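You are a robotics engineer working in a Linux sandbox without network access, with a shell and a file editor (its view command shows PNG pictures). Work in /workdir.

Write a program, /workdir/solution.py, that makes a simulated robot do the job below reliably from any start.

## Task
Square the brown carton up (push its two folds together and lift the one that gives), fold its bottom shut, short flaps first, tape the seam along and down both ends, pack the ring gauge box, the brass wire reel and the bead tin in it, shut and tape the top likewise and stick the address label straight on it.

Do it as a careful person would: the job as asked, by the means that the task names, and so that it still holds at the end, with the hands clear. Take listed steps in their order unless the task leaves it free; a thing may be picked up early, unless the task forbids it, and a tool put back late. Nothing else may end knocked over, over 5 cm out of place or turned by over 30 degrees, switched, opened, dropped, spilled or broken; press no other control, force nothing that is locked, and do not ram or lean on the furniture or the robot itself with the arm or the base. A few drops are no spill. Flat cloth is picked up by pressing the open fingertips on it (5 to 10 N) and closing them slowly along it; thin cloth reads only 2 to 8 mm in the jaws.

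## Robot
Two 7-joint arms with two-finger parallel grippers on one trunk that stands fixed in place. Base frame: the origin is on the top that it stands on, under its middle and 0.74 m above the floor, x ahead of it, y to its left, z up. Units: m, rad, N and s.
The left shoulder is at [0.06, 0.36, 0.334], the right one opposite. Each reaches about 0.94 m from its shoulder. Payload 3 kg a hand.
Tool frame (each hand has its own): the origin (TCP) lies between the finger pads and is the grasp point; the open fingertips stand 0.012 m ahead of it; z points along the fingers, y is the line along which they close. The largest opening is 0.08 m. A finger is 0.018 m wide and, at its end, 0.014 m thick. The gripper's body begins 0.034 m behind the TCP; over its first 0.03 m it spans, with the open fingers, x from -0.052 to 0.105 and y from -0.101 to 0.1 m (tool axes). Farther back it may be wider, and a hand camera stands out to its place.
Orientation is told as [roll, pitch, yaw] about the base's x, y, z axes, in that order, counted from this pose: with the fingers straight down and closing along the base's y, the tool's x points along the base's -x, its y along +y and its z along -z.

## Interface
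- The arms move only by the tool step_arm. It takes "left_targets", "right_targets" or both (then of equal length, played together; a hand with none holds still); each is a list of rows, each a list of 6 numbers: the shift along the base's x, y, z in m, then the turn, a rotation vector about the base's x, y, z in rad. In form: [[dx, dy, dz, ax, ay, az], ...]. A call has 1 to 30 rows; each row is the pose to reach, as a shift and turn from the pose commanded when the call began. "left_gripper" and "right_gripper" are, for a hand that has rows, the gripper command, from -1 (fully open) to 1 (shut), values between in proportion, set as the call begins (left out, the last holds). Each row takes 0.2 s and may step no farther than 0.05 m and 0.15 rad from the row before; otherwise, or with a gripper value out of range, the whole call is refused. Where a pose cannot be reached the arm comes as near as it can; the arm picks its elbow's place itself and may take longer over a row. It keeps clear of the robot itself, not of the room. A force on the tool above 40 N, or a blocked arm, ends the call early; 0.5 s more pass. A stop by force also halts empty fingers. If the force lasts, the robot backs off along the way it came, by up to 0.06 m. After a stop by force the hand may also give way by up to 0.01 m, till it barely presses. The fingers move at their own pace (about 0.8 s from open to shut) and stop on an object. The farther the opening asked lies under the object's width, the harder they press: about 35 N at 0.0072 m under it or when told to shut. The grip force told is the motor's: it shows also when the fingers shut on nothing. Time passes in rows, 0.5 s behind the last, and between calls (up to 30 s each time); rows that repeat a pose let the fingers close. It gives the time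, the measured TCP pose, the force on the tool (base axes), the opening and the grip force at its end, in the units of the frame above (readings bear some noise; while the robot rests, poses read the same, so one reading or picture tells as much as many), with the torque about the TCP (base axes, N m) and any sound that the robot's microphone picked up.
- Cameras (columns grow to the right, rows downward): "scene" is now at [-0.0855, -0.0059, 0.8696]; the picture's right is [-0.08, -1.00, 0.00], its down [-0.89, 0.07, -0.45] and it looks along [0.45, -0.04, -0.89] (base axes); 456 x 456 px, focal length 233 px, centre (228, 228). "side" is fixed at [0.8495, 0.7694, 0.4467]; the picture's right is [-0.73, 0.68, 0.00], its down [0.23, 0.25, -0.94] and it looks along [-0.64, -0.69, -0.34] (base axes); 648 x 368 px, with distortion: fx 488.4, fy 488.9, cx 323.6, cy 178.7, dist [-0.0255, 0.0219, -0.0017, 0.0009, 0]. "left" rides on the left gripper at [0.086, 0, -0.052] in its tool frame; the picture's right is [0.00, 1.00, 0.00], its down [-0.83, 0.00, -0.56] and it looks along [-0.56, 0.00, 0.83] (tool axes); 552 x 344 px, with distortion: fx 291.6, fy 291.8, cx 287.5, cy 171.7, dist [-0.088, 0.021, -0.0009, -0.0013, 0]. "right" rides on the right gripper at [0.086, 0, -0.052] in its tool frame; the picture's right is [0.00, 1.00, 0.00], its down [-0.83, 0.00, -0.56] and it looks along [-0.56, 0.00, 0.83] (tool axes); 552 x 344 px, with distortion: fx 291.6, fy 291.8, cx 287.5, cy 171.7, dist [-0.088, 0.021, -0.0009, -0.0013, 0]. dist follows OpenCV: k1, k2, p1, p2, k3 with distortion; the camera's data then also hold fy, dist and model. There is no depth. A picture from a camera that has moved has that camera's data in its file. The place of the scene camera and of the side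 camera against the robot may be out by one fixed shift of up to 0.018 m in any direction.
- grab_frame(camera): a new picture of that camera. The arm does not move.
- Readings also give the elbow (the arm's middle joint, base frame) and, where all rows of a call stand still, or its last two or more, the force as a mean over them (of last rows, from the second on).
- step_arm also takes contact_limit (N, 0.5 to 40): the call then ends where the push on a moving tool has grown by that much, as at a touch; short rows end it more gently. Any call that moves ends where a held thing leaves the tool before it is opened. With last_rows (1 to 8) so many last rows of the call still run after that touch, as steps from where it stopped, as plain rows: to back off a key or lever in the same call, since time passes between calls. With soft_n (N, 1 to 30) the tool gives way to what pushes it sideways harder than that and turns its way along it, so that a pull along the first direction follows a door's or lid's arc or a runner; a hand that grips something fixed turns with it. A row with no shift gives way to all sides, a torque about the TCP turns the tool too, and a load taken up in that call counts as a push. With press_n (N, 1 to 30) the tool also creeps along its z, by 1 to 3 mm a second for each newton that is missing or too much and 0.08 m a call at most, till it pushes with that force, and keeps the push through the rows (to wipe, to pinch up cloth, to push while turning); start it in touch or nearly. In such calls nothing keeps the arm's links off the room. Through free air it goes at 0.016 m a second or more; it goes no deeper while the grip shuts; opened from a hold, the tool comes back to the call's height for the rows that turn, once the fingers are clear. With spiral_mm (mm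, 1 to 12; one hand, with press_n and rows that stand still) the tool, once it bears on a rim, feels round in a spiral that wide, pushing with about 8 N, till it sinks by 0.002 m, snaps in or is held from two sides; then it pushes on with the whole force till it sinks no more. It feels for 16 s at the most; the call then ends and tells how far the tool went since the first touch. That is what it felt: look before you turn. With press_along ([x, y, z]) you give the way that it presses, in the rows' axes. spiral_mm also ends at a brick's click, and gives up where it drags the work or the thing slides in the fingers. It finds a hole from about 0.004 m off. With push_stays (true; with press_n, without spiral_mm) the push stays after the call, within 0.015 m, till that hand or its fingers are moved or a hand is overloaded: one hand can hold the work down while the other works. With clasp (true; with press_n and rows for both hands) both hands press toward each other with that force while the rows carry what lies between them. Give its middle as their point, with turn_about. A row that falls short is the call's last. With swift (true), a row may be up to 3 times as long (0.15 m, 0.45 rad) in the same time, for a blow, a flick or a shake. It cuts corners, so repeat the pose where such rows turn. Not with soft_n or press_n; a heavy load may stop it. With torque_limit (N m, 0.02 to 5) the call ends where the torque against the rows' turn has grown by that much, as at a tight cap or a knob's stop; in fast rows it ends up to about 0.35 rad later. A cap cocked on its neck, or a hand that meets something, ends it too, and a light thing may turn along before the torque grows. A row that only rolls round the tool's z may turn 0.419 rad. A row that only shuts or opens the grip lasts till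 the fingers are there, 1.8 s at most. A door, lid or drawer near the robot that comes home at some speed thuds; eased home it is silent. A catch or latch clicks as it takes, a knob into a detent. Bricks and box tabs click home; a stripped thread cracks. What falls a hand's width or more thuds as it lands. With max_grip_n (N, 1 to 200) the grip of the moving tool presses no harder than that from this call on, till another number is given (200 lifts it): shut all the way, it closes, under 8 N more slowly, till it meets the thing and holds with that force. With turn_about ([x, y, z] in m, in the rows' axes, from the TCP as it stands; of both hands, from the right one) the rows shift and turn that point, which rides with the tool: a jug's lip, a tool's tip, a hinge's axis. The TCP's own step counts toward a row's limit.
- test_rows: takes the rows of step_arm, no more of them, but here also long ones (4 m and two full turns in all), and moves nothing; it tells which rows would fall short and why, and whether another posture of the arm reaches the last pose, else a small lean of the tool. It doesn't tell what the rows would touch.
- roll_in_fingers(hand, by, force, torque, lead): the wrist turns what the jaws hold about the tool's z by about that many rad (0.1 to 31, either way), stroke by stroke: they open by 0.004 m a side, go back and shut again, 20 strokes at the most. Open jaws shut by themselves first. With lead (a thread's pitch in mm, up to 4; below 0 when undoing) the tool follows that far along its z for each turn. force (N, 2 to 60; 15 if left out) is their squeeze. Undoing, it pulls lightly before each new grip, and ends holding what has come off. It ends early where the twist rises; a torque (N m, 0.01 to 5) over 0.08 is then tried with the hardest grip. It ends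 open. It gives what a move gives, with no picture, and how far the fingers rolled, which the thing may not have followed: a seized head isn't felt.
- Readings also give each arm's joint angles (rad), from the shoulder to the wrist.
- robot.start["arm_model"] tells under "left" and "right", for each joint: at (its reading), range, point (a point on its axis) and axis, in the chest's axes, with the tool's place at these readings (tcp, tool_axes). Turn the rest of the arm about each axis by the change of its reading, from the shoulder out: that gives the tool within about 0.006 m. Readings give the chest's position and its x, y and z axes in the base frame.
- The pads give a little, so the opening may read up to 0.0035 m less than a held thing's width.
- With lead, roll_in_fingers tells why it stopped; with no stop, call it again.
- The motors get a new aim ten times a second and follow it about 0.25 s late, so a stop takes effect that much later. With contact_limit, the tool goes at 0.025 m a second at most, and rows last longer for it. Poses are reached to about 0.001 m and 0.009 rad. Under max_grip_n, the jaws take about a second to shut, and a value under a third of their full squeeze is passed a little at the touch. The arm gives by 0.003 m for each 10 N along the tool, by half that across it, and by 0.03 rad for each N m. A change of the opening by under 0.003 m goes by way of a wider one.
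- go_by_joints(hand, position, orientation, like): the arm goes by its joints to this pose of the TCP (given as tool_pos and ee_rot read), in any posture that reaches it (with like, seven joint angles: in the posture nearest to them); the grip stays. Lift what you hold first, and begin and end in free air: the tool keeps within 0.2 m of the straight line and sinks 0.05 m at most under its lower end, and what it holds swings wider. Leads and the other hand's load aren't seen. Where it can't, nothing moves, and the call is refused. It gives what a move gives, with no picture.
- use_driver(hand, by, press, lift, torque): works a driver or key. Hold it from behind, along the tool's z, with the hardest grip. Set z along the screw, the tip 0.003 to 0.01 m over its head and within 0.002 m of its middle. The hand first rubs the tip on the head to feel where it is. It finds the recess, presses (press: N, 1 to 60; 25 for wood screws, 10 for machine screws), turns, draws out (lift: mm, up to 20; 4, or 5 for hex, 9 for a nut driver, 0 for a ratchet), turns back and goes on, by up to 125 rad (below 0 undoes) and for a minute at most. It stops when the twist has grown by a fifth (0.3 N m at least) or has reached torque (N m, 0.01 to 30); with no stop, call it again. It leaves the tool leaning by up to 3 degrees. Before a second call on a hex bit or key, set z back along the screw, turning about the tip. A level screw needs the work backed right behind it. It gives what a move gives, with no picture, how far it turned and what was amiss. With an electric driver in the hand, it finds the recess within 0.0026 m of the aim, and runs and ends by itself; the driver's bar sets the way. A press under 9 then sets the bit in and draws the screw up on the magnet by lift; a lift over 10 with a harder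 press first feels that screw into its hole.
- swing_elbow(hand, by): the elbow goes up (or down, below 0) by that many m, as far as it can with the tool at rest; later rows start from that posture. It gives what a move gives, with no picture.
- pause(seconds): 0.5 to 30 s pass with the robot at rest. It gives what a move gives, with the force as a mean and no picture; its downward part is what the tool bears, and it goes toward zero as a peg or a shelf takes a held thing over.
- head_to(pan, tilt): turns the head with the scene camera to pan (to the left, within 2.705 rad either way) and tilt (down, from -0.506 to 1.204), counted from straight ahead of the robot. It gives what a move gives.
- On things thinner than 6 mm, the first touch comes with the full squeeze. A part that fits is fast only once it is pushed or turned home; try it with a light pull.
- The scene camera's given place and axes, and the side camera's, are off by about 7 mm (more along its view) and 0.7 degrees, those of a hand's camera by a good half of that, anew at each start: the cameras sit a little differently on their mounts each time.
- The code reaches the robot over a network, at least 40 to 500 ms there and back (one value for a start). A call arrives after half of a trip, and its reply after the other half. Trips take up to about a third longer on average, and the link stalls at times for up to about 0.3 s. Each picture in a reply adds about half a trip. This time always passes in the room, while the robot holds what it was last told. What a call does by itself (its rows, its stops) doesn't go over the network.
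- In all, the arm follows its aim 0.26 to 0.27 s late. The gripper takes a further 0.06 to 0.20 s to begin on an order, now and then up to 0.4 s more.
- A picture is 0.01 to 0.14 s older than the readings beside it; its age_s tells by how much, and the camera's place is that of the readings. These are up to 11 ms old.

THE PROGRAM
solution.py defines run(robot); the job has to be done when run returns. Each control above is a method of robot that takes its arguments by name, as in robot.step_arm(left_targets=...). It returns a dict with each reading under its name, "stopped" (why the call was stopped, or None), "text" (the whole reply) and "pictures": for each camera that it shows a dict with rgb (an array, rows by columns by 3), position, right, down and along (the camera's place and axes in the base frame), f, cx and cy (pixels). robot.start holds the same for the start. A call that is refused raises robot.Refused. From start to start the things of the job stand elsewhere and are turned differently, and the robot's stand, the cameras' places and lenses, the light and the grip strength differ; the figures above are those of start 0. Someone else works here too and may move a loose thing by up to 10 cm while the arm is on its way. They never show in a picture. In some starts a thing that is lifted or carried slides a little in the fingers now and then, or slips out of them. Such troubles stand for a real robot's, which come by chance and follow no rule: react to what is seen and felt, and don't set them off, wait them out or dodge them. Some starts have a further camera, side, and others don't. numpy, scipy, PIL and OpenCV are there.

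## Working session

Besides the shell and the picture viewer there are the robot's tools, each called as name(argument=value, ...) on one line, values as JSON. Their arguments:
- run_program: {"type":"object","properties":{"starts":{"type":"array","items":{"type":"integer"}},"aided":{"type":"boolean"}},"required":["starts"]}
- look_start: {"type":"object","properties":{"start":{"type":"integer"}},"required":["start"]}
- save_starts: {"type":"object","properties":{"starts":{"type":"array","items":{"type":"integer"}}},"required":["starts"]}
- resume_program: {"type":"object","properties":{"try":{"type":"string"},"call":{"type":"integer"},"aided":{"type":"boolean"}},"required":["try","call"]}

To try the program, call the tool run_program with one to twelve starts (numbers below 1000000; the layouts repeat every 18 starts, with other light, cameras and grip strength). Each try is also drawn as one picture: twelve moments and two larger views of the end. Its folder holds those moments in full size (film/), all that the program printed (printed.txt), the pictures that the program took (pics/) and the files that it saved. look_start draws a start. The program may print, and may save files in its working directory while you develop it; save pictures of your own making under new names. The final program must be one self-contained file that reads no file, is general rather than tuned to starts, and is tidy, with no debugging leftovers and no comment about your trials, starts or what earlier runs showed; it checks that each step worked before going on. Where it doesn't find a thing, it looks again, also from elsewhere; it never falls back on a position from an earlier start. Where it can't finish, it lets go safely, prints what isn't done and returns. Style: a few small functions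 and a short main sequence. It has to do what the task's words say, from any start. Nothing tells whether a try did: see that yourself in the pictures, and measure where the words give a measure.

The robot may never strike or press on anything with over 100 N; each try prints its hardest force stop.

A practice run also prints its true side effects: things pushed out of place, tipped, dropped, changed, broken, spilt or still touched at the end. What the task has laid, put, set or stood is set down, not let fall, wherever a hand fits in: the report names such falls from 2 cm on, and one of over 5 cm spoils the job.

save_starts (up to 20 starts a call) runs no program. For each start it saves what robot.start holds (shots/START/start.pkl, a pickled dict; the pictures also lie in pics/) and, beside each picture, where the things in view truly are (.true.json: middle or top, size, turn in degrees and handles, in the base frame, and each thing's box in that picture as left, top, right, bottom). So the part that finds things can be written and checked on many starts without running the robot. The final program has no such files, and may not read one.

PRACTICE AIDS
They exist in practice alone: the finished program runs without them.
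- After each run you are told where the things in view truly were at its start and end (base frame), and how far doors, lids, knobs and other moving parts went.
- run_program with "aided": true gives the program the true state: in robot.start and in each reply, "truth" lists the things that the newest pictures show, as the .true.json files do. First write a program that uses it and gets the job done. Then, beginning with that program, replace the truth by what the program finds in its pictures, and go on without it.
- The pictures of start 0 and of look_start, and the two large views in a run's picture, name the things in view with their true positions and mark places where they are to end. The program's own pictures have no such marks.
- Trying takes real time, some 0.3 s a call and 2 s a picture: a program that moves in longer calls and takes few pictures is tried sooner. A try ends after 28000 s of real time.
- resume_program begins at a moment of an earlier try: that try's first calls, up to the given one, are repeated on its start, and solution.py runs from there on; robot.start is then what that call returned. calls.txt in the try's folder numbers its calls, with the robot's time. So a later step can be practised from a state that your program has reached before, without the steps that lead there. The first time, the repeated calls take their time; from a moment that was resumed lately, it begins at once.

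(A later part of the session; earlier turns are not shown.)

```bash
cd /workdir; cat src/60_pack.py src/70_label.py; cat dev/mk.py dev/aid.py
```

```text
# ---------------------------------------------------------------- packing
# The hand fits only into the carton's middle, so the box goes on the floor there and the round things on the box.

PLACES = {'ring gauge box': (0.033, 0.047, 19), 'bead tin': (0.046, 0.059, 20), 'brass wire reel': (-0.007, 0.057, 7)}


def clearance(pose, opening, obstacles):
    """How near the hand comes to boxes, each given by its frame and its size."""
    fingers = [(x, side * (opening / 2 + y), z) for x in (-0.009, 0.009) for side in (1, -1)
               for y, z in ((0, 0.012), (0.014, 0.012), (0.025, -0.01))]
    body = [(x, y, z) for x in (-0.025, 0.025) for y in np.linspace(-0.1, 0.1, 5) for z in (-0.034, -0.1)]
    points = np.c_[fingers + body + [(-0.053, 0, -0.046), (0.096, 0, -0.045), (0.11, 0, -0.066)], np.ones(35)]
    return min(np.linalg.norm(np.maximum(np.abs(points @ (inv(frame) @ pose).T)[:, :3] - np.divide(size, 2), 0), axis=1).min()
               for frame, size in obstacles)


def elbow_room(hand, pose):
    """The distance of the arm's wrist from its shoulder; the arm cannot fold to less than 0.22."""
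    away = place(backed(pose, 0.207)) - SHOULDER[hand]
    level = away * [1, 1, 0] - pose[:3, 2] * (away[:2] @ pose[:2, 2])
    return np.linalg.norm(away - 0.088 * level / np.linalg.norm(level))


def grip_on(rig, name):
    """The best way to take a thing: clear of its neighbours, within reach, and leaned as it will be set down."""
    item, (length, width, height) = rig.things[name], ITEMS[name]
    obstacles = [(rig.things[other], ITEMS[other]) for other in ITEMS if other != name and other in rig.things]
    obstacles += [(rig.box, (WIDE + 0.01, LONG + 0.01, 0.37)), (rig.things['address label'], (0.13, 0.11, 0.01))]
    turns = range(-90, 150, 15) if length == width else [(heading(item) + 90) % 180 - 90 + half for half in (0, 180)]
    grips = [(at(*place(item)[:2], 0.004 + height) @ rz(turn) @ tool((width - length) * 0.3, pitch=pitch), turn, pitch)
             for turn in turns for pitch in (8, 14, 20, 26, 32, 38)]

    def merit(choice):
        pose, turn, pitch = choice
        room = min(clearance(way, width + 0.016, obstacles) for way in (pose, backed(pose, 0.05)))
        return min(room, 0.012) + 0.3 * min(elbow_room('right', pose), 0.27) - abs(pitch - PLACES[name][2]) / 5e3 - abs(turn - 60) / 5e4
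    return max(grips, key=merit)[0]


def see_items(rig, wanted):
    """Finds the things that are still to be packed, on the tray or near it."""
    tray = place(rig.things['tray'] if 'tray' in rig.things else search(rig, 'right', 'tray'))
    rig.go('right', over(tray, 0.4, 'right'), grip=OPEN)
    view = rig.view('right')
    for name in set(ITEMS) - rig.packed:
        rig.things[name] = at(*tray[:2], MODELS[name][1])
        if not glance(rig, view, name, 0.18):
            del rig.things[name]
    if wanted not in rig.things:
        look_at(rig, 'right', wanted, 0.35)


def pick(rig, name):
    width = ITEMS[name][1]
    for _ in range(5):
        see_items(rig, name)
        grip = grip_on(rig, name)
        rig.go('right', beyond('right', backed(grip, 0.08), 0.04, 0.12), backed(grip, 0.08))
        if not stays(rig, 'right', name):
            continue
        grip = grip_on(rig, name)
        rig.go('right', backed(grip, 0.04), grip=width + 0.016)
        if rig.go('right', grip, step=0.004, contact_limit=5) and abs(rig.grip('right', 0) - width) < 0.006:
            rig.held['right'], rig.taken['right'] = name, grip
            rig.go('right', backed(grip, 0.04), beyond('right', backed(grip, 0.04), 0.05, 0.17))
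            return
        rig.grip('right', width + 0.02)
        rig.go('right', backed(rig.pose('right'), 0.08))
    raise Trouble(f'the {name} is not in the fingers')


def in_carton(rig, name, height):
    """The right hand at that height over a thing's place in the carton; it just fits between the carton's ends."""
    x, _, pitch = PLACES[name]
    return rig.box @ at(x, -0.003, height) @ rx(-3) @ rz(180) @ tool(pitch=pitch)


def stow(rig, name):
    height = PLACES[name][1]
    rig.go('right', in_carton(rig, name, 0.24), in_carton(rig, name, 0.17))
    require(rig.go('right', in_carton(rig, name, height + 0.02), step=0.005, contact_limit=6), 'the hand does not go into the carton')
    rig.go('right', in_carton(rig, name, height), step=0.002, contact_limit=3)
    rig.grip('right', ITEMS[name][1] + 0.014)
    del rig.held['right']
    rig.go('right', in_carton(rig, name, 0.17), step=0.02)


def is_packed(rig, name):
    rig.go('right', in_carton(rig, name, 0.24))
    return fit([rig.view('right')], MODELS[name][0], rig.box @ at(z=0.035), (0.06, 0.09, 0.016, 180, 0), 8000)[1] > FOUND


def pack(rig):
    look_at_carton(rig)
    rig.park('left')
    for name in ITEMS:
        if name not in rig.packed and not ('right' in rig.taken and is_packed(rig, name)):
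            pick(rig, name)
            stow(rig, name)
            require(is_packed(rig, name), f'the {name} is not in the carton')
        rig.things.pop(name, None)
        rig.packed.add(name)
    rig.park(*SIDE)


# ---------------------------------------------------------------- the label
# Its frame lies in its middle, with x toward the end that stands out of the feeder.

def on_label(label, x, z):
    """The right hand, pinching the label's end."""
    return label @ tool(x, 0, z, pitch=50, yaw=90) @ ry(45)


def take_label(rig):
    label = close_in(rig, rig.right, 'address label', 0.3, lambda seen: [on_label(seen, 0.15, 0.11), on_label(seen, 0.09, 0.014)], 0.04)
    rig.go(rig.right, on_label(label, 0.049, 0.014), step=0.008)
    rig.grip(rig.right, 0)
    rig.go(rig.right, on_label(label, 0.055, 0.03), on_label(label, 0.075, 0.06), step=0.004)
    rig.go(rig.right, on_label(label, 0.12, 0.16), step=0.02)


def stick_label(rig):
    """Lays the label on the front flap with the right hand and presses it on with the left, from its free end."""
    def finger(x, z):
        return goal @ touching((x, 0, z), Z, tool(pitch=-18, roll=-29))

    goal = rig.box @ at(0.033, -0.02, UPRIGHT) @ rz(-90)
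    rig.go(rig.left, shifted(rig.box, finger(-0.045, 0.08), 0.03, 0.16, 0.1), grip=0)
    take_label(rig)
    rig.go(rig.right, on_label(goal, 0.05, 0.16), on_label(goal, 0.016, 0.1), step=0.02, swing=5)
    hanging = goal @ at(0.016, 0, 0.1) @ ry(-51) @ at(-0.055)
    require(fit([rig.view(rig.left)], label_model(False), hanging, (0.02, 0.02, 0.02, 15, 0), 4000)[1] > FOUND, 'the label is not in the fingers')
    rig.go(rig.right, on_label(goal, 0.016, 0.087), on_label(goal, 0.032, 0.065), on_label(goal, 0.042, 0.045), step=0.004)
    rig.go(rig.left, shifted(rig.box, finger(-0.08, 0.06), 0.05), finger(-0.05, 0.025), finger(-0.045, 0.008), finger(-0.045, 0.003))
    rig.press(rig.left, 10)
    rig.grip(rig.right, 0.01)
    rig.go(rig.right, on_label(goal, 0.075, 0.04), step=0.003)
    rig.go(rig.right, rig.box @ viewpoint((0.033, -0.02, UPRIGHT), 0.33, roll=47, pitch=rig.lean))
    for x in (-0.025, -0.005, 0.015, 0.032, 0.048):
        rig.go(rig.left, raised(rig.pose(rig.left), 0.012), finger(x, 0.012), finger(x, 0.003))
        rig.press(rig.left, 10)
    rig.go(rig.left, shifted(rig.box, finger(-0.045, 0.08), 0.03, 0.16, 0.1))
    label, score = fit([rig.view(rig.right)], label_model(False), goal, (0.04, 0.04, 0, 25, 0), 4000)
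    rig.park(*SIDE)
    if score < FOUND or apart(label, goal)[1] > 6:
        print('the label does not lie straight on the carton')


"""mk.py [first last memrun memphase] -> solution.py with dev hook ; mk.py final -> plain"""
import sys,glob,pickle
a=sys.argv[1:]; src=''.join(open(f).read() for f in sorted(glob.glob('/workdir/src/*.py')))
if a[:1]!=['final']:
    until=max([int(x[1:]) for x in a if x[0]=='@'],default=0); a=[x for x in a if x[0]!='@']
    fake=tuple(x for x in a if x.startswith('see_')); a=[None if x=='-' else x for x in a if x not in fake]+[None]*4; mem=None
    if a[2]:
        d=glob.glob(f'/workdir/runs/{a[2]}_*')[0]; mem=f'{d}/mem_{a[3] or a[0]}.pkl'; print('resume',d.split('/')[-1],until or pickle.load(open(mem,'rb'))['n'])
    src+=f"\nimport sys; sys.path.insert(0,'/workdir/dev'); import aid\nrun=aid.wrap(globals(),{a[0]!r},{a[1]!r},{mem!r},{fake!r},{until})\n"
open('/workdir/solution.py','w').write(src); compile(src,'s','exec')
"""dev hook: logging, phases, truth"""
import numpy as np, pickle, json, traceback, cv2, os, time
np.set_printoptions(precision=4, suppress=True, linewidth=200)
class Spy:
    def __init__(s, robot, n0): s.r = robot; s.n = n0; s.start = robot.start; s.Refused = robot.Refused; s.truth = {}; s.tag = ''; s.last = robot.start; s.until = 0; s.trace = ()
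    def __getattr__(s, name):
        def f(**k):
            try:
                if s.n < s.until:
                    n, nm, r = s.tape.pop(0); assert nm == name and n == s.n, f'replay mismatch at {s.n}: {nm} vs {name}'
                    if isinstance(r, str): raise s.Refused(r)
                else: r = getattr(s.r, name)(**k)
            except Exception as e:
                pickle.dump((s.n, name, str(e)), open('tape.pkl', 'ab')); open('log.txt', 'a').write(f'REFUSED {name} {e}\n'); raise
            pickle.dump((s.n, name, r), open('tape.pkl', 'ab'))
            s.n += 1
            if name == 'grab_frame':
                c = k['camera']; s.truth.update({t['name']: t for t in r.get('truth', [])})
                pickle.dump({'pic': r['pictures'][c], 'truth': r.get('truth'), 'state': {a: b for a, b in s.last.items() if a not in ('pictures', 'truth', 'arm_model')}}, open(f'p{s.n:03d}_{s.tag}_{c}.pkl', 'wb'))
                open('log.txt', 'a').write(f'[{s.n}] pic {c}\n')
            elif 'left_tool_pos' in r:
                s.last = r
                hs = [h for h in ('left', 'right') if h + '_targets' in k or k.get('hand') == h] or ['left', 'right']
                ex = ' '.join(l.replace('hand out of reach, approached as far as the arm can','OOR')[:200] for l in r['text'].split('\n') if not l.startswith(('hardest press', 'left_', 'right_', 'time', 'chest', 'head pan', 'left joints allow', 'right joints allow', 'stops so far', 'stopped', 'truth')))
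                why = (r['stopped'] or '').split(';')[0].replace('the force on the tool ', '').replace(' (the readings are from after the stop)', '')[:90]
                for h in hs:
                    g = lambda key, n: np.round(r[h + key], n).tolist()
                    open('log.txt', 'a').write(f"[{s.n}] {name[:2]}{len(k.get(h+'_targets',[]))} {h[0].upper()} p={g('_tool_pos',4)} F={g('_contact_force',1)} T={g('_torque',1)} o={r[h+'_opening']} q={g('_joint angles',1)} {why} {ex}\n".replace(', ', ' '))
                if s.trace and any(fr.name in s.trace for fr in traceback.extract_stack()):
                    s.truth = {}; s.grab_frame(camera='scene'); open('log.txt', 'a').write(f'      {brief(s.truth)}\n')
            return r
        return f
def truth(rig, cams=('scene', 'left', 'right')):
    rig.robot.truth = {}
    for c in cams:
        if c in ('left', 'right', 'scene') or rig.has_side: rig.robot.grab_frame(camera=c)
    return rig.robot.truth
def brief(T):
    s = ' '.join(f"{n[13:].replace(' flap','').replace('bottom','b').replace('top','t').replace(' wall','W').replace(' ','')}={t['now']:.0f}" for n, t in sorted(T.items()) if 'now' in t)
    c = T.get('brown carton'); i = T.get('brown carton inside')
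    s += ''.join(f" {n.split()[-1]}{T[n]['centre']}/{T[n]['yaw']:.0f}/{T[n]['tilt']}".replace(', ', ',') for n in ('ring gauge box', 'bead tin', 'brass wire reel', 'address label') if n in T and T[n]['centre'][1] > -0.03)
    s += ''.join(f" tin/{T[n]['yaw']:.0f}" for n in ('bead tin',) if n in T)
    return f"{s} {c and (c['centre'], c['yaw'], c['tilt'])} {i and (i['top'], i['yaw'])}"
def peek(rig, tag='', cams=('scene', 'side')):
    T = truth(rig, cams); m = f'   [{rig.robot.n}] {tag} {brief(T)}'; print(m); open('log.txt', 'a').write(m + '\n'); return T
def keep(rig): return {k: [tuple(x) for x in v] if k == 'stages' else v for k, v in rig.__dict__.items() if k not in ('robot', 'state', 'views')}
def load_tape(path):
    f = open(path, 'rb'); out = []
    while True:
        try: out.append(pickle.load(f))
        except EOFError: return out
def wrap(G, first=None, last=None, mem=None, fake=(), until=0):
    def note(m, show=True):
        open('log.txt', 'a').write(m + '\n')
        if show: print(m)
    G['print'] = lambda *a: note(f'!! [{spies[0].n}] ' + ' '.join(map(str, a))[:170]); spies = []
    fit0 = G['fit']
    def fit(views, model, guess, reach, *a):
        P, sc = fit0(views, model, guess, reach, *a); import sys; fr = sys._getframe(1); fr.f_code.co_name[0] == '<' and 'stage' in fr.f_locals and note(f"   stage {tuple(fr.f_locals['stage'])[1:]}", False)
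        note(f"   fit {fr.f_code.co_name} {fr.f_locals.get('name', '')} {P[:3, 3].round(4).tolist()} yaw {G['heading'](P @ G['rz'](90)) - 90:.1f} shear {np.degrees(P[:3, 0] @ P[:3, 1]):.1f} score {sc:.2f}", False)
        return P, sc
    G['fit'] = fit
    def after(name, cams):
        f = G[name]
        def g(rig, *a, **k):
            note(f'-- {name}', False); r = f(rig, *a, **k)
            if cams and rig.aided:
                T = truth(rig, cams); note(f'   [{rig.robot.n}] {name} {brief(T)}', False)
            return r
        g.__name__ = name; G[name] = g
    for n in ('slide', 'give_way', 'look_at_carton', 'fold_long_flaps', 'take_gun', 'tape_seam', 'stow', 'take_label'):
        if n in G: after(n, ('scene',))
    for n in ('pick', 'return_gun', 'push_open', 'fold_short_flaps', 'hold_back_flap', 'let_go'):
        if n in G: after(n, ())
    def run(robot):
        m = pickle.load(open(mem, 'rb')) if mem else {'n': 0, 'vars': {}}
        spy = Spy(robot, m['n']); spies[:] = [spy]; rig = G['Rig'](spy); rig.has_side = 'side' in robot.start.get('pictures', {}); rig.__dict__.update(m['vars']); rig.aided = 'truth' in robot.start; spy.trace = [x[4:] for x in fake]
        if until:
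            spy.until = until; spy.tape = [t for t in load_tape(os.path.dirname(mem) + '/tape.pkl') if t[0] >= m['n']]; rig.state = spy.last = m['state']
        if 'stages' in m['vars']: rig.stages = [G['Standing' if len(x) > 2 else 'Lying'](*x) for x in rig.stages]
        rig.has_side = m['vars'].get('has_side', rig.has_side)
        steps = G['STEPS']; names = [f.__name__.split('_')[0] + ('2' if f in steps[:i] else '') for i, f in enumerate(steps)]
        try:
            for f, nm in list(zip(steps, names))[names.index(first) if first else 0: names.index(last) + 1 if last else None]:
                pickle.dump({'n': spy.n, 'state': rig.state, 'vars': keep(rig)}, open(f'mem_{nm}.pkl', 'wb'))
                spy.tag = nm; print(f'{nm}@{spy.n}', end=' '); open('log.txt', 'a').write(f'== {nm}\n'); ok = G['attempt'](rig, f); G['require'](ok, 'gave up')
            pickle.dump({'n': spy.n, 'state': rig.state, 'vars': keep(rig)}, open('mem_end.pkl', 'wb')); print('== end at call', spy.n)
        except Exception as e:
            print(f'FAILED at call {spy.n}:', repr(e)[:300], ' <- '.join(f'{f.name}:{f.lineno}' for f in traceback.extract_tb(e.__traceback__)[::-1][:5]))
        if last != 'collect': peek(rig, 'final')
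    return run
```

```bash
cd /workdir; cat dev/scen.py; cat dev/L.sh
```

```text
"""scen.py LAYOUTS phases [-o] [-a] [=frozen] [spot=x,y,yaw] [bed=x,y,yaw] [lean=a]: checks (or optimises) the postures"""
from plan import *
EDGE={11:(.372,0),12:(.372,0),16:(.372,0),13:(.322,0),3:(.75,0),4:(.75,8),5:(.344,43)}
GUN={0:(0.0675,0.559,10),2:(0.062,0.641,-10),6:(0.016,0.56,10),11:(0.037,0.641,-9.5),12:(0.016,0.56,10),16:(0.037,0.641,-9.5),13:(-0.04,0.595,1),3:(0.28,-0.51,180),4:(0.28,-0.51,177),5:(-0.38,0.34,43)}
def record(k, phases, G=None, over={}):
    G = G or program(); at, rz = G['at'], G['rz']; f = Ideal(G); f.rig = rig = G['Rig'](f); T = layout(k); fr = lambda n: at(*T[n]['centre']) @ rz(T[n]['yaw'])
    G['Rig'].view = lambda s, h: None
    if not hasattr(G['Rig'], 'p0'): G['Rig'].p0 = G['Rig'].posture
    def posture(s, h, pose, purpose): f.purpose = purpose; s.p0(h, pose, purpose)
    G['Rig'].posture = posture
    g = GUN.get(k, GUN[0]); known = {'tape gun': at(*g[:2], .029) @ rz(g[2]), 'address label': fr('address label') @ rz(-90), **{n: fr(n) for n in G['ITEMS']}}
    known['tray'] = at(*np.mean([known[n][:2, 3] for n in G['ITEMS']], axis=0), .012) @ rz(T['bead tin']['yaw']); c = T.get('brown carton', {'centre': [.25, .135], 'yaw': 90} if k != 3 else {'centre': [.096, -.185], 'yaw': -90})
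    known['flat carton'] = at(*c['centre'][:2]) @ rz(c['yaw'] - 90)
    if k in (3, 4): known['leaflet'] = at(*T['carton leaflet']['centre'][:2]) @ rz(T['carton leaflet']['yaw'] - 90)
    rig.things = dict(known); f.rows[0]['things'] = dict(known)
    def glance(rig, view, name, reach=0):
        if name in G['ITEMS']: rig.things[name] = rig.things['tray'] @ np.linalg.inv(known['tray']) @ known[name]
        return True
    G.update(require=lambda c, m: None, glance=glance, fit=lambda v, m, guess, *a: (guess, 1.0), tape_shows=lambda *a: True); G.setdefault('is_packed0', G['is_packed']); G.setdefault('stow0', G['stow'])
    G['is_packed'] = lambda rig, n: G['is_packed0'](rig, n) and 'right' in rig.taken and rig.held.get('last') == n
    G['stow'] = lambda rig, n: (G['stow0'](rig, n), rig.held.update(last=n))
    G['recognise'] = lambda rig, v, st: st[0] if st[0][1:3] == (90, 90) else st[-1]; G['attempt'] = lambda rig, f, *a: f(rig) or True
    d, yaw = EDGE.get(k, (.422, 0)); E = rz(yaw) @ at(d); G['settle'](rig, E)
    for n, v in over.items():
        if n in ('spot', 'bed'): setattr(rig, n, at(*v[:2]) @ rz(v[2]))
        elif n == 'lean': rig.lean = v[0]
        else: rig.things[n] = at(*v[:2], known[n][2, 3]) @ rz(v[2])
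    S, L, U, R = G['Standing'], G['Lying'], G['UPSIDE_DOWN'], G['UPRIGHT']
    first = {'square': G['FLAT'], 'stand': L(90), 'shut': S(U, 0, 0, 0), 'lay': S(U, 90, 90, 90, True), 'stand2': L(90, True), 'splay': S(R, 0, 0, 0), 'pack': S(R, G['SPLAY'], 0, 0), 'shut2': S(R, G['SPLAY'], 0, 0)}
    steps = G['STEPS']; steps = {x.__name__.split('_')[0] + ('2' if x in steps[:i] else ''): x for i, x in enumerate(steps)}
    for p in (list(steps)[1:] if phases == ['all'] else phases):
        rig.stages = [first.get(p, S(R, 90, 90, 90, True))]; rig.box = rig.bed if len(rig.stages[0]) == 2 else rig.spot; steps[p](rig)
    feeder = known['address label'] @ at(-.026, 0, -.0375); LOW = np.r_[MOV, HAND]
    def env(r, h, C):
        def gap(frame, size, i=MOV): return boxgap(C[:, i], RAD[i], frame, size).min(1)
        st = set(r['stack']); g = [gap(E @ at(-1, 0, -.05), (2, 3, .1)), gap(feeder, (.12, .12, .075), MOV if 'take_label' in st else LOW)]
        g.append(gap(r['things']['tray'] @ at(z=.005), (.15, .15, .035)))
        if k in (3, 4):
            g.append(gap(E @ at(.5, 0, .5), (1, 3, 3), LOW)); g.append(gap(at(0, -1.5, .5), (3, 1, 3), LOW))
            g.append(gap(r['things']['leaflet'] @ G['BOARD'], (.325, .42, .004), MOV if 'carry_leaflet' in st else LOW))
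        if r['stages'] and {'pack', 'shut_and_tape'} & st:
            H = r['stages'][0].rim + (.075 if 'tape_seam' not in st else 0); g.append(.015 + gap(r['box'] @ at(z=H / 2), (.16, .22, H)))
        return np.min(g, 0)
    return f, env
def overrides(): return {a.split('=')[0].replace('_', ' '): [float(x) for x in a.split('=')[1].split(',')] for a in sys.argv[1:] if '=' in a[1:]}
if __name__ == '__main__':
    ks = sys.argv[1].split(','); plans = []
    for k in ks:
        f, env = record(int(k), sys.argv[2].split(','), over=overrides()); plans.append(Plan(f.rows, f.posts, env, '-o' not in sys.argv))
    if '-o' in sys.argv:
        out = optimise(plans, start_free=True)
        for key, like in out.items(): print(*key, like.tolist())
        if '-w' in sys.argv:
            import re; s = open('/workdir/src/10_core.py').read(); P = program()['POSTURES']
            for (name, h), like in out.items():
                v = list(P[name]); v[f.rig.left != 'left'] = [float(x) + 0 for x in like]; s = re.sub(rf"    '{name}': \(.*", f"    '{name}': {tuple(v)},".replace('-0.0,', '0.0,'), s)
            open('/workdir/src/10_core.py', 'w').write(s)
    for k, p in zip(ks, plans): print(k, 'total %.1f' % p.report('-a' in sys.argv, k))
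L () 
{ 
    awk -v a=$2 -v b=$3 '{ if (match($0,/^ *\[[0-9]+\]/)) {n=substr($0,RSTART,RLENGTH); gsub(/[^0-9]/,"",n)}; if (n+0>=a && n+0<=b && $0 !~ /\] pic/) print}' $1/log.txt | cut -c1-${4:-210}
}
```

```bash
cd /workdir/dev; cat plan.py; cat vk.py
```

```text
"""records the program's paths with an ideal robot and optimises its postures"""
import sys, glob, json, traceback, numpy as np
from vk import *
np.set_printoptions(precision=2, suppress=True, linewidth=200)
def program(extra=''):
    G = {}; exec(compile(''.join(open(f).read() for f in sorted(glob.glob('/workdir/src/*.py'))) + extra, 'src', 'exec'), G); return G
DOWN = np.diag([-1., 1, -1, 1]); HANDS = ('left', 'right'); SKIP = ('call', 'follow', 'move', 'go', 'grip', 'posture', 'roll', 'press', '<lambda>', '<listcomp>', '<genexpr>', 'hold')
class Ideal:
    Refused = RuntimeError
    def __init__(s, G):
        s.P = {h: fk(h, G['POSTURES']['park'][0]) for h in HANDS}; s.o = dict.fromkeys(HANDS, .08); s.rows = []; s.posts = [(0, h, 'park', np.array(G['POSTURES']['park'][0])) for h in HANDS]; s.start = s.state(); s.rig = None; s.row()
    def state(s, stop=None):
        d = {'stopped': stop, 'text': ''}
        for h, P in s.P.items(): d.update({h + '_tool_pos': P[:3, 3], h + '_ee_rot': Rot.from_matrix((P @ DOWN)[:3, :3]).as_euler('xyz'), h + '_contact_force': np.zeros(3), h + '_torque': np.zeros(3), h + '_opening': s.o[h], h + '_joint angles': np.full(7, 9.)})
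        return d
    def where(s):
        f = [f for f in traceback.extract_stack() if f.filename == 'src' and f.name not in SKIP]; s.stack = [x.name for x in f]; return f'{f[-1].name}:{f[-1].lineno}' if f else 'start'
    def row(s, w='start', force=False):
        if s.rows and not force and all(np.linalg.norm(s.P[h][:3, 3] - s.rows[-1]['P'][h][:3, 3]) < .022 and np.trace(s.P[h][:3, :3].T @ s.rows[-1]['P'][h][:3, :3]) > 2.99 for h in HANDS): return
        s.rows.append({'w': w, 'P': dict(s.P), 'o': dict(s.o), 'stack': getattr(s, 'stack', []), 'box': getattr(s.rig, 'box', None), 'stages': list(getattr(s.rig, 'stages', [])), 'held': dict(getattr(s.rig, 'held', {})), 'things': dict(getattr(s.rig, 'things', {}))})
    def step_arm(s, **k):
        w = s.where(); P0 = dict(s.P); hs = [h for h in HANDS if h + '_targets' in k]; n = len(k[hs[0] + '_targets'])
        for h in hs:
            if h + '_gripper' in k: s.o[h] = .04 * (1 - k[h + '_gripper']) or (.047 if w.startswith('pick') else 0)
        for i in range(n):
            for h in hs:
                r = np.array(k[h + '_targets'][i]); P = P0[h].copy(); P[:3, 3] += r[:3]; P[:3, :3] = Rot.from_rotvec(r[3:]).as_matrix() @ P[:3, :3]; s.P[h] = P
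            if 'contact_limit' in k and w.startswith('tape_seam') and i == int(n * .6): break
            s.row(w, i == n - 1)
        return s.state('as was asked' if 'contact_limit' in k and w[:4] not in ('pick', 'stow', 'push') else None)
    def go_by_joints(s, hand, position, orientation, like):
        P = np.eye(4); P[:3, 3] = position; P[:3, :3] = Rot.from_euler('xyz', orientation).as_matrix(); s.P[hand] = P @ DOWN; w = s.where()
        s.posts.append((len(s.rows), hand, s.purpose, np.array(like))); s.row(w, True); return s.state()
    def grab_frame(s, **k): pass
    def pause(s, **k): return s.state()
def layout(k):
    T = {}
    for f in glob.glob(f'/workdir/shots/{k}/pics/*.true.json'):
        d = json.load(open(f)); d = d if isinstance(d, list) else d.get('things', d)
        for t in d: T[t['name']] = t
    return T
def soft(x, good, scale): return np.maximum(0, (good - x) / scale) ** 2
GOOD = {'lim': (.25, .2), 'sv': (.06, .02), 'err': (-.002, .004), 'own': (.035, .03), 'fore': (.02, .03), 'pole': (.025, .03), 'env': (.03, .025), 'arms': (.075, .04), 'cross': (.04, .03)}
class Stretch:
    """one hand from a posture point to its next"""
    def __init__(s, rows, t0, t1, h, name, like, env, only=False):
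        s.t0, s.t1, s.h, s.name, s.like = t0, t1, h, name, like; R = rows[t0:t1]; s.w = [r['w'] for r in R]
        F = family(h, R[0]['P'][h], .05 if only or name == 'park' else .12, lim=(2.6, 2.6))
        s.dead = not len(F)
        if s.dead: F = like[None]
        if only or name == 'park': F = F[[np.linalg.norm(F - like, axis=1).argmin()]]
        s.Q, sv, err = track(h, F, [r['P'][h] for r in R]); s.C = C = spheres(h, s.Q, np.array([r['o'][h] for r in R]))
        s.m = {'lim': np.minimum(s.Q - LO, HI - s.Q).min(-1), 'sv': sv, 'err': -err, 'own': pair(C, FAR, C, NEAR), 'fore': pair(C, HAND, C, FORE), 'pole': pole(C), 'env': np.stack([env(r, h, C[:, i]) for i, r in enumerate(R)], 1)}
        s.cost = sum(soft(v.min(1), *GOOD[k]) + .5 * soft(v, *GOOD[k]).mean(1) for k, v in s.m.items()); s.i = s.near(like)
    def near(s, like): return np.linalg.norm(s.Q[:, 0] - like, axis=1).argmin()
def between(A, B): return {'arms': pair(A, ARM, B, ARM), 'cross': np.minimum(pair(A, ARM, B, ALLH), pair(A, ALLH, B, ARM))}
class Plan:
    def __init__(s, rows, posts, env, only=False):
        s.S = []; s.rows = rows
        for h in HANDS:
            ps = [p for p in posts if p[1] == h]
            s.S += [Stretch(rows, p[0], t1, h, p[2], p[3], env, only) for p, t1 in zip(ps, [p[0] for p in ps[1:]] + [len(rows)]) if t1 > p[0]]
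    def other(s, st): return np.concatenate([x.C[x.i] for x in s.S if x.h != st.h])[st.t0:st.t1]
    def costs(s, st):
        c = st.cost.copy(); ok = np.flatnonzero(c < c.min() + 12); c += 50; c[ok] -= 50
        c[ok] += sum(soft(v.min(1), *GOOD[k]) + .5 * soft(v, *GOOD[k]).mean(1) for k, v in between(st.C[ok], s.other(st)).items())
        c = np.minimum(c, 30); near = np.linalg.norm(st.Q[:, None, 0] - st.Q[None, :, 0], axis=2) < .3; c = .5 * c + .5 * (near * c).max(1) + 1.0 * (near.sum(1) < 4)
        for x in s.S:
            if x.h == st.h and x.t1 == st.t0: c += jump(st.Q[:, 0] - x.Q[x.i, -1])
            if x.h == st.h and x.t0 == st.t1: c += jump(st.Q[:, -1] - x.Q[x.i, 0])
        return c
    def report(s, all=False, tag=''):
        tot = 0
        for st in sorted(s.S, key=lambda x: x.t0):
            m = {**{k: v[st.i] for k, v in st.m.items()}, **between(st.C[st.i], s.other(st))}; c = sum(soft(v.min(), *GOOD[k]) for k, v in m.items()); tot += c
            bad = [f"{k}{np.minimum(st.Q[st.i, v.argmin()] - LO, HI - st.Q[st.i, v.argmin()]).argmin() + 1 if k == 'lim' else ''}={v.min():.3f}@{st.w[v.argmin()]}" for k, v in m.items() if soft(v.min(), *GOOD[k]) > .55 and not (k == 'env' and st.w[v.argmin()].startswith('fold_short') and v.min() > 0)]
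            j = [np.linalg.norm(st.Q[st.i, 0] - x.Q[x.i, -1]) for x in s.S if x.h == st.h and x.t1 == st.t0]
            if j and j[0] > 2.2: bad.append(f'jump={j[0]:.1f}')
            if bad or all or st.dead: print(tag, st.name, st.h[0].upper(), 'DEAD' if st.dead else str(np.round(st.Q[st.i, 0], 1).tolist()).replace(', ', ' '), *bad)
        return tot
def jump(d): d = np.linalg.norm(d, axis=-1); return .04 * d + .5 * np.maximum(d - 2, 0) ** 2
def optimise(plans, rounds=3, start_free=False):
    """one like-vector for each named posture point, over all plans"""
    names = list(dict.fromkeys((st.name, st.h) for p in plans for st in sorted(p.S, key=lambda x: x.t0) if st.name != 'park' and not any(st.name.startswith(a[1:]) for a in sys.argv if a[0] == '='))); out = {}
    if start_free:
        for p in plans:
            for st in p.S: st.i = st.cost.argmin()
    for _ in range(rounds):
        for key in names:
            sts = [(p, st) for p in plans for st in p.S if (st.name, st.h) == key]; C = [p.costs(st) for p, st in sts]
            cand = np.round(np.vstack([st.Q[np.argsort(c)[:12], 0] for (p, st), c in zip(sts, C)]), 1)
            like = min(cand, key=lambda l: sum(c[st.near(l)] ** 1.5 + .01 * np.linalg.norm(st.Q[st.near(l), 0] - l) for (p, st), c in zip(sts, C))); out[key] = like
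            for p, st in sts: st.i = st.near(like)
    return out
"""vectorised kinematics, sphere model and posture optimiser (right arm; left by mirroring)"""
import numpy as np
from scipy.spatial.transform import Rotation as Rot
LO = np.array([-2.862, -1.728, -2.862, 0.105, -2.862, -0.576, -3.648]); HI = np.array([2.862, 1.728, 2.862, 3.037, 2.862, 3.124, 2.077])
S0 = np.array([.06, -.36, .334]); M4 = np.diag([1., -1, 1, 1]); M3 = np.array([1., -1, 1])
def Rz(a):
    c, s = np.cos(a), np.sin(a); R = np.zeros(np.shape(a) + (3, 3)); R[..., 0, 0] = R[..., 1, 1] = c; R[..., 1, 0] = s; R[..., 0, 1] = -s; R[..., 2, 2] = 1; return R
def Ry(a):
    c, s = np.cos(a), np.sin(a); R = np.zeros(np.shape(a) + (3, 3)); R[..., 0, 0] = R[..., 2, 2] = c; R[..., 0, 2] = s; R[..., 2, 0] = -s; R[..., 1, 1] = 1; return R
def chain(q):
    R1 = Rz(q[..., 0]); R2 = R1 @ Ry(q[..., 1]); R3 = R2 @ Rz(q[..., 2]); E = S0 + R3 @ [.0825, 0, .316]
    R4 = R3 @ Ry(q[..., 3]); W = E + R4 @ [-.0825, 0, .384]; R5 = R4 @ Rz(q[..., 4]); R6 = R5 @ Ry(q[..., 5])
    F = W - .088 * R6[..., 0]; R7 = R6 @ Rz(q[..., 6]); T = F + .207 * R7[..., 2]; S = S0 + 0 * E
    return T, R7, np.stack([S, S, S, E, W, W, F], -2), np.stack([R1[..., 2], R1[..., 1], R2[..., 2], R3[..., 1], R4[..., 2], R5[..., 1], R6[..., 2]], -2)
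def jac(q):
    T, R, P, A = chain(q); return T, R, np.concatenate([np.cross(A, T[..., None, :] - P), A], -1).swapaxes(-1, -2)
def mir(h, P): return P if h == 'right' else M4 @ P @ M4
def fk(h, q):
    T, R, *_ = chain(np.asarray(q, float)); P = np.eye(4); P[:3, :3] = R; P[:3, 3] = T; return mir(h, P)
def family(h, P, ds=0.2, n=1500, lim=(2.0, 2.2)):
    P = mir(h, P); p, R = P[:3, 3], P[:3, :3]; a, b = np.hypot(.0825, .316), np.hypot(.0825, .384); off = np.arctan2(.0825, .316) + np.arctan2(.0825, .384)
    q7 = np.linspace(LO[6], HI[6], n); R6 = R @ Rz(-q7); W = p - .207 * R[:, 2] + .088 * R6[..., 0] - S0
    out = []
    with np.errstate(invalid='ignore'):
        q4 = np.arccos(((W * W).sum(1) - a * a - b * b) / (2 * a * b)) + off
        w4 = Ry(-q4) @ [.0825, 0, .316] + [-.0825, 0, .384]; w6 = np.einsum('nji,nj->ni', R6, W); s5 = np.arcsin(-w6[:, 1] / w4[:, 0])
        for q5 in (s5, (2 * np.pi - s5) % (2 * np.pi) - np.pi):
            w5 = np.einsum('nij,nj->ni', Rz(-q5), w4); q6 = (np.arctan2(w5[:, 0], w5[:, 2]) - np.arctan2(w6[:, 0], w6[:, 2]) + 1) % (2 * np.pi) - 1
            R3 = R6 @ Ry(-q6) @ Rz(-q5) @ Ry(-q4)
            for sg in (1, -1):
                out.append(np.c_[np.arctan2(sg * R3[:, 1, 2], sg * R3[:, 0, 2]), sg * np.arccos(np.clip(R3[:, 2, 2], -1, 1)), np.arctan2(sg * R3[:, 2, 1], -sg * R3[:, 2, 0]), q4, q5, q6, q7])
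        Q = np.vstack(out); Q = Q[((Q >= LO) & (Q <= HI)).all(1)]
    Q = Q[(abs(Q[:, 0]) < lim[0]) & (abs(Q[:, 2]) < lim[1])]; keep = []
    while len(Q): keep.append(Q[0]); Q = Q[np.linalg.norm(Q - Q[0], axis=1) > ds]
    return np.array(keep).reshape(-1, 7)
def track(h, q, poses, step=.025):
    """q (N,7) -> Q (N,T,7), smallest singular value (N,T), error (N,T)"""
    q = np.array(q, float); out, sv, err = [], [], []; prev = None; W = np.array([1, 1, 1, .3, .3, .3])[:, None]
    for P in poses:
        P = mir(h, P)
        if prev is not None and np.allclose(P, prev, atol=1e-6): out.append(q); sv.append(sv[-1]); err.append(err[-1]); continue
        prev = P if prev is None else prev
        a = Rot.from_matrix(P[:3, :3] @ prev[:3, :3].T).as_rotvec(); d = P[:3, 3] - prev[:3, 3]; n = int(max(np.linalg.norm(d) / step, np.linalg.norm(a) / (3 * step))) + 1
        for i in [*range(1, n + 1), n]:
            T, R, J = jac(q); D = (Rot.from_rotvec(a * i / n).as_matrix() @ prev[:3, :3]) @ R.swapaxes(1, 2)
            e = np.c_[prev[:3, 3] + d * i / n - T, (D[:, 2, 1] - D[:, 1, 2]) / 2, (D[:, 0, 2] - D[:, 2, 0]) / 2, (D[:, 1, 0] - D[:, 0, 1]) / 2]
            dq = (J.swapaxes(1, 2) @ np.linalg.solve(J @ J.swapaxes(1, 2) + 2e-5 * np.eye(6), e[..., None]))[..., 0]; q = q + np.clip(dq, -.4, .4)
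        JW = J * W; out.append(q); sv.append(np.sqrt(np.abs(np.linalg.eigvalsh(JW @ JW.swapaxes(1, 2))[:, 0]))); err.append(np.linalg.norm(e[:, :3], axis=1)); prev = P
    return np.stack(out, 1), np.stack(sv, 1), np.stack(err, 1)
LINKS = [('base', .095, 2), ('l1', .065, 3), ('l2', .062, 3), ('l3', .062, 3), ('l4', .06, 3), ('l5', .06, 2), ('l5b', .04, 3), ('l6', .055, 2), ('l7', .048, 3), ('l7b', .03, 1), ('hand', .032, 5), ('cam', .02, 2), ('box', .02, 1), ('fing', .012, 2)]
NAME = np.array([n for n, r, k in LINKS for _ in range(k)]); RAD = np.array([r for n, r, k in LINKS for _ in range(k)], 'f')
def idx(*names): return np.flatnonzero(np.isin(NAME, names))
def spheres(h, q, opening=.04):
    T, R, P, A = chain(q); S, E, W, F = (P[..., i, :] for i in (0, 3, 4, 6)); a = [A[..., i, :] for i in range(7)]; x, y, z = (R[..., i] for i in range(3)); o = np.asarray(opening)[..., None] / 2 + .008
    seg = {'base': (S * [1, 1, 0], S * [1, 1, .3]), 'l1': (S * [1, 1, .42], S), 'l2': (S - .06 * a[1], S + .06 * a[1]), 'l3': (S + .07 * a[2], S + .24 * a[2]), 'l4': (E - .06 * a[3], E + .06 * a[3]),
           'l5': (W - .31 * a[4], W - .21 * a[4]), 'l5b': (W - .2 * a[4] - .08 * a[5], W - .08 * a[5]), 'l6': (W - .07 * a[5], W + .01 * a[5]), 'l7': (F - .04 * z, F + .08 * z), 'l7b': (F + .082 * z + .06 * x,) * 2,
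           'hand': (T - .075 * y - .065 * z, T + .075 * y - .065 * z), 'cam': (T + .05 * x - .075 * z, T + .09 * x - .06 * z), 'box': (T - .037 * x - .065 * z,) * 2, 'fing': (T - o * y - .005 * z, T + o * y - .005 * z)}
    C = np.stack([seg[n][0] + (seg[n][1] - seg[n][0]) * t for n, r, k in LINKS for t in np.linspace(0, 1, k)], -2).astype('f')
    return C if h == 'right' else C * M3.astype('f')
POLE = np.array([(-.09 * t, 0, .85 * t, .025) for t in np.linspace(0, 1, 24)] + [(x, 0, .085, .035) for x in (-.06, 0, .06)] + [(0, 0, .02, .05)], 'f')
def gaps(A, ra, B, rb):
    d = (A * A).sum(-1)[..., :, None] + (B * B).sum(-1)[..., None, :] - 2 * A @ B.swapaxes(-1, -2)
    return np.sqrt(np.maximum(d, 0)) - ra[:, None] - rb
def boxgap(C, r, frame, size):
    L = np.abs((C - frame[:3, 3]) @ frame[:3, :3]) - np.divide(size, 2)
    return np.linalg.norm(np.maximum(L, 0), axis=-1) + np.minimum(L.max(-1), 0) - r
FAR, NEAR, HAND, FORE = idx('l5b', 'l6', 'l7', 'l7b', 'hand', 'cam', 'box', 'fing'), idx('base', 'l1', 'l2'), idx('hand', 'cam', 'box'), idx('l5', 'l5b')
ARM = idx('base', 'l1', 'l2', 'l3', 'l4', 'l5', 'l5b', 'l6', 'l7', 'l7b'); MOV = idx('l3', 'l4', 'l5', 'l5b', 'l6', 'l7', 'l7b'); ALLH = idx('hand', 'cam', 'box', 'fing'); ALL = np.r_[MOV, ALLH]
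def pair(A, i, B, j): return gaps(A[..., i, :], RAD[i], B[..., j, :], RAD[j]).min((-1, -2))
def pole(A): return gaps(A[..., ALL, :], RAD[ALL], POLE[:, :3], POLE[:, 3]).min((-1, -2))
```

```bash
cd /workdir/dev; time python scen.py 0,13 square,stand
```

```text
0 right fold R [-0.6 1.1 1.6 2.6 -1.3 1.2 0.6] jump=2.7
0 park R [-0.0 -0.4 0.0 2.5 0.0 1.0 -0.0] jump=3.2
0 total 0.3
13 park R [-0.1 -0.4 0.1 2.5 0.0 1.0 -0.0] arms=0.044@slide:620
13 park L [-0.0 -0.4 0.0 2.5 0.0 1.0 -0.0] arms=0.044@slide:620
13 right fold R [-0.6 1.1 1.6 2.6 -1.3 1.2 0.6] jump=2.7
13 park R [-0.0 -0.4 0.0 2.5 0.0 1.0 -0.0] jump=3.2
13 total 1.7
real	0m1.144s
user	0m1.300s
sys	0m0.048s
```

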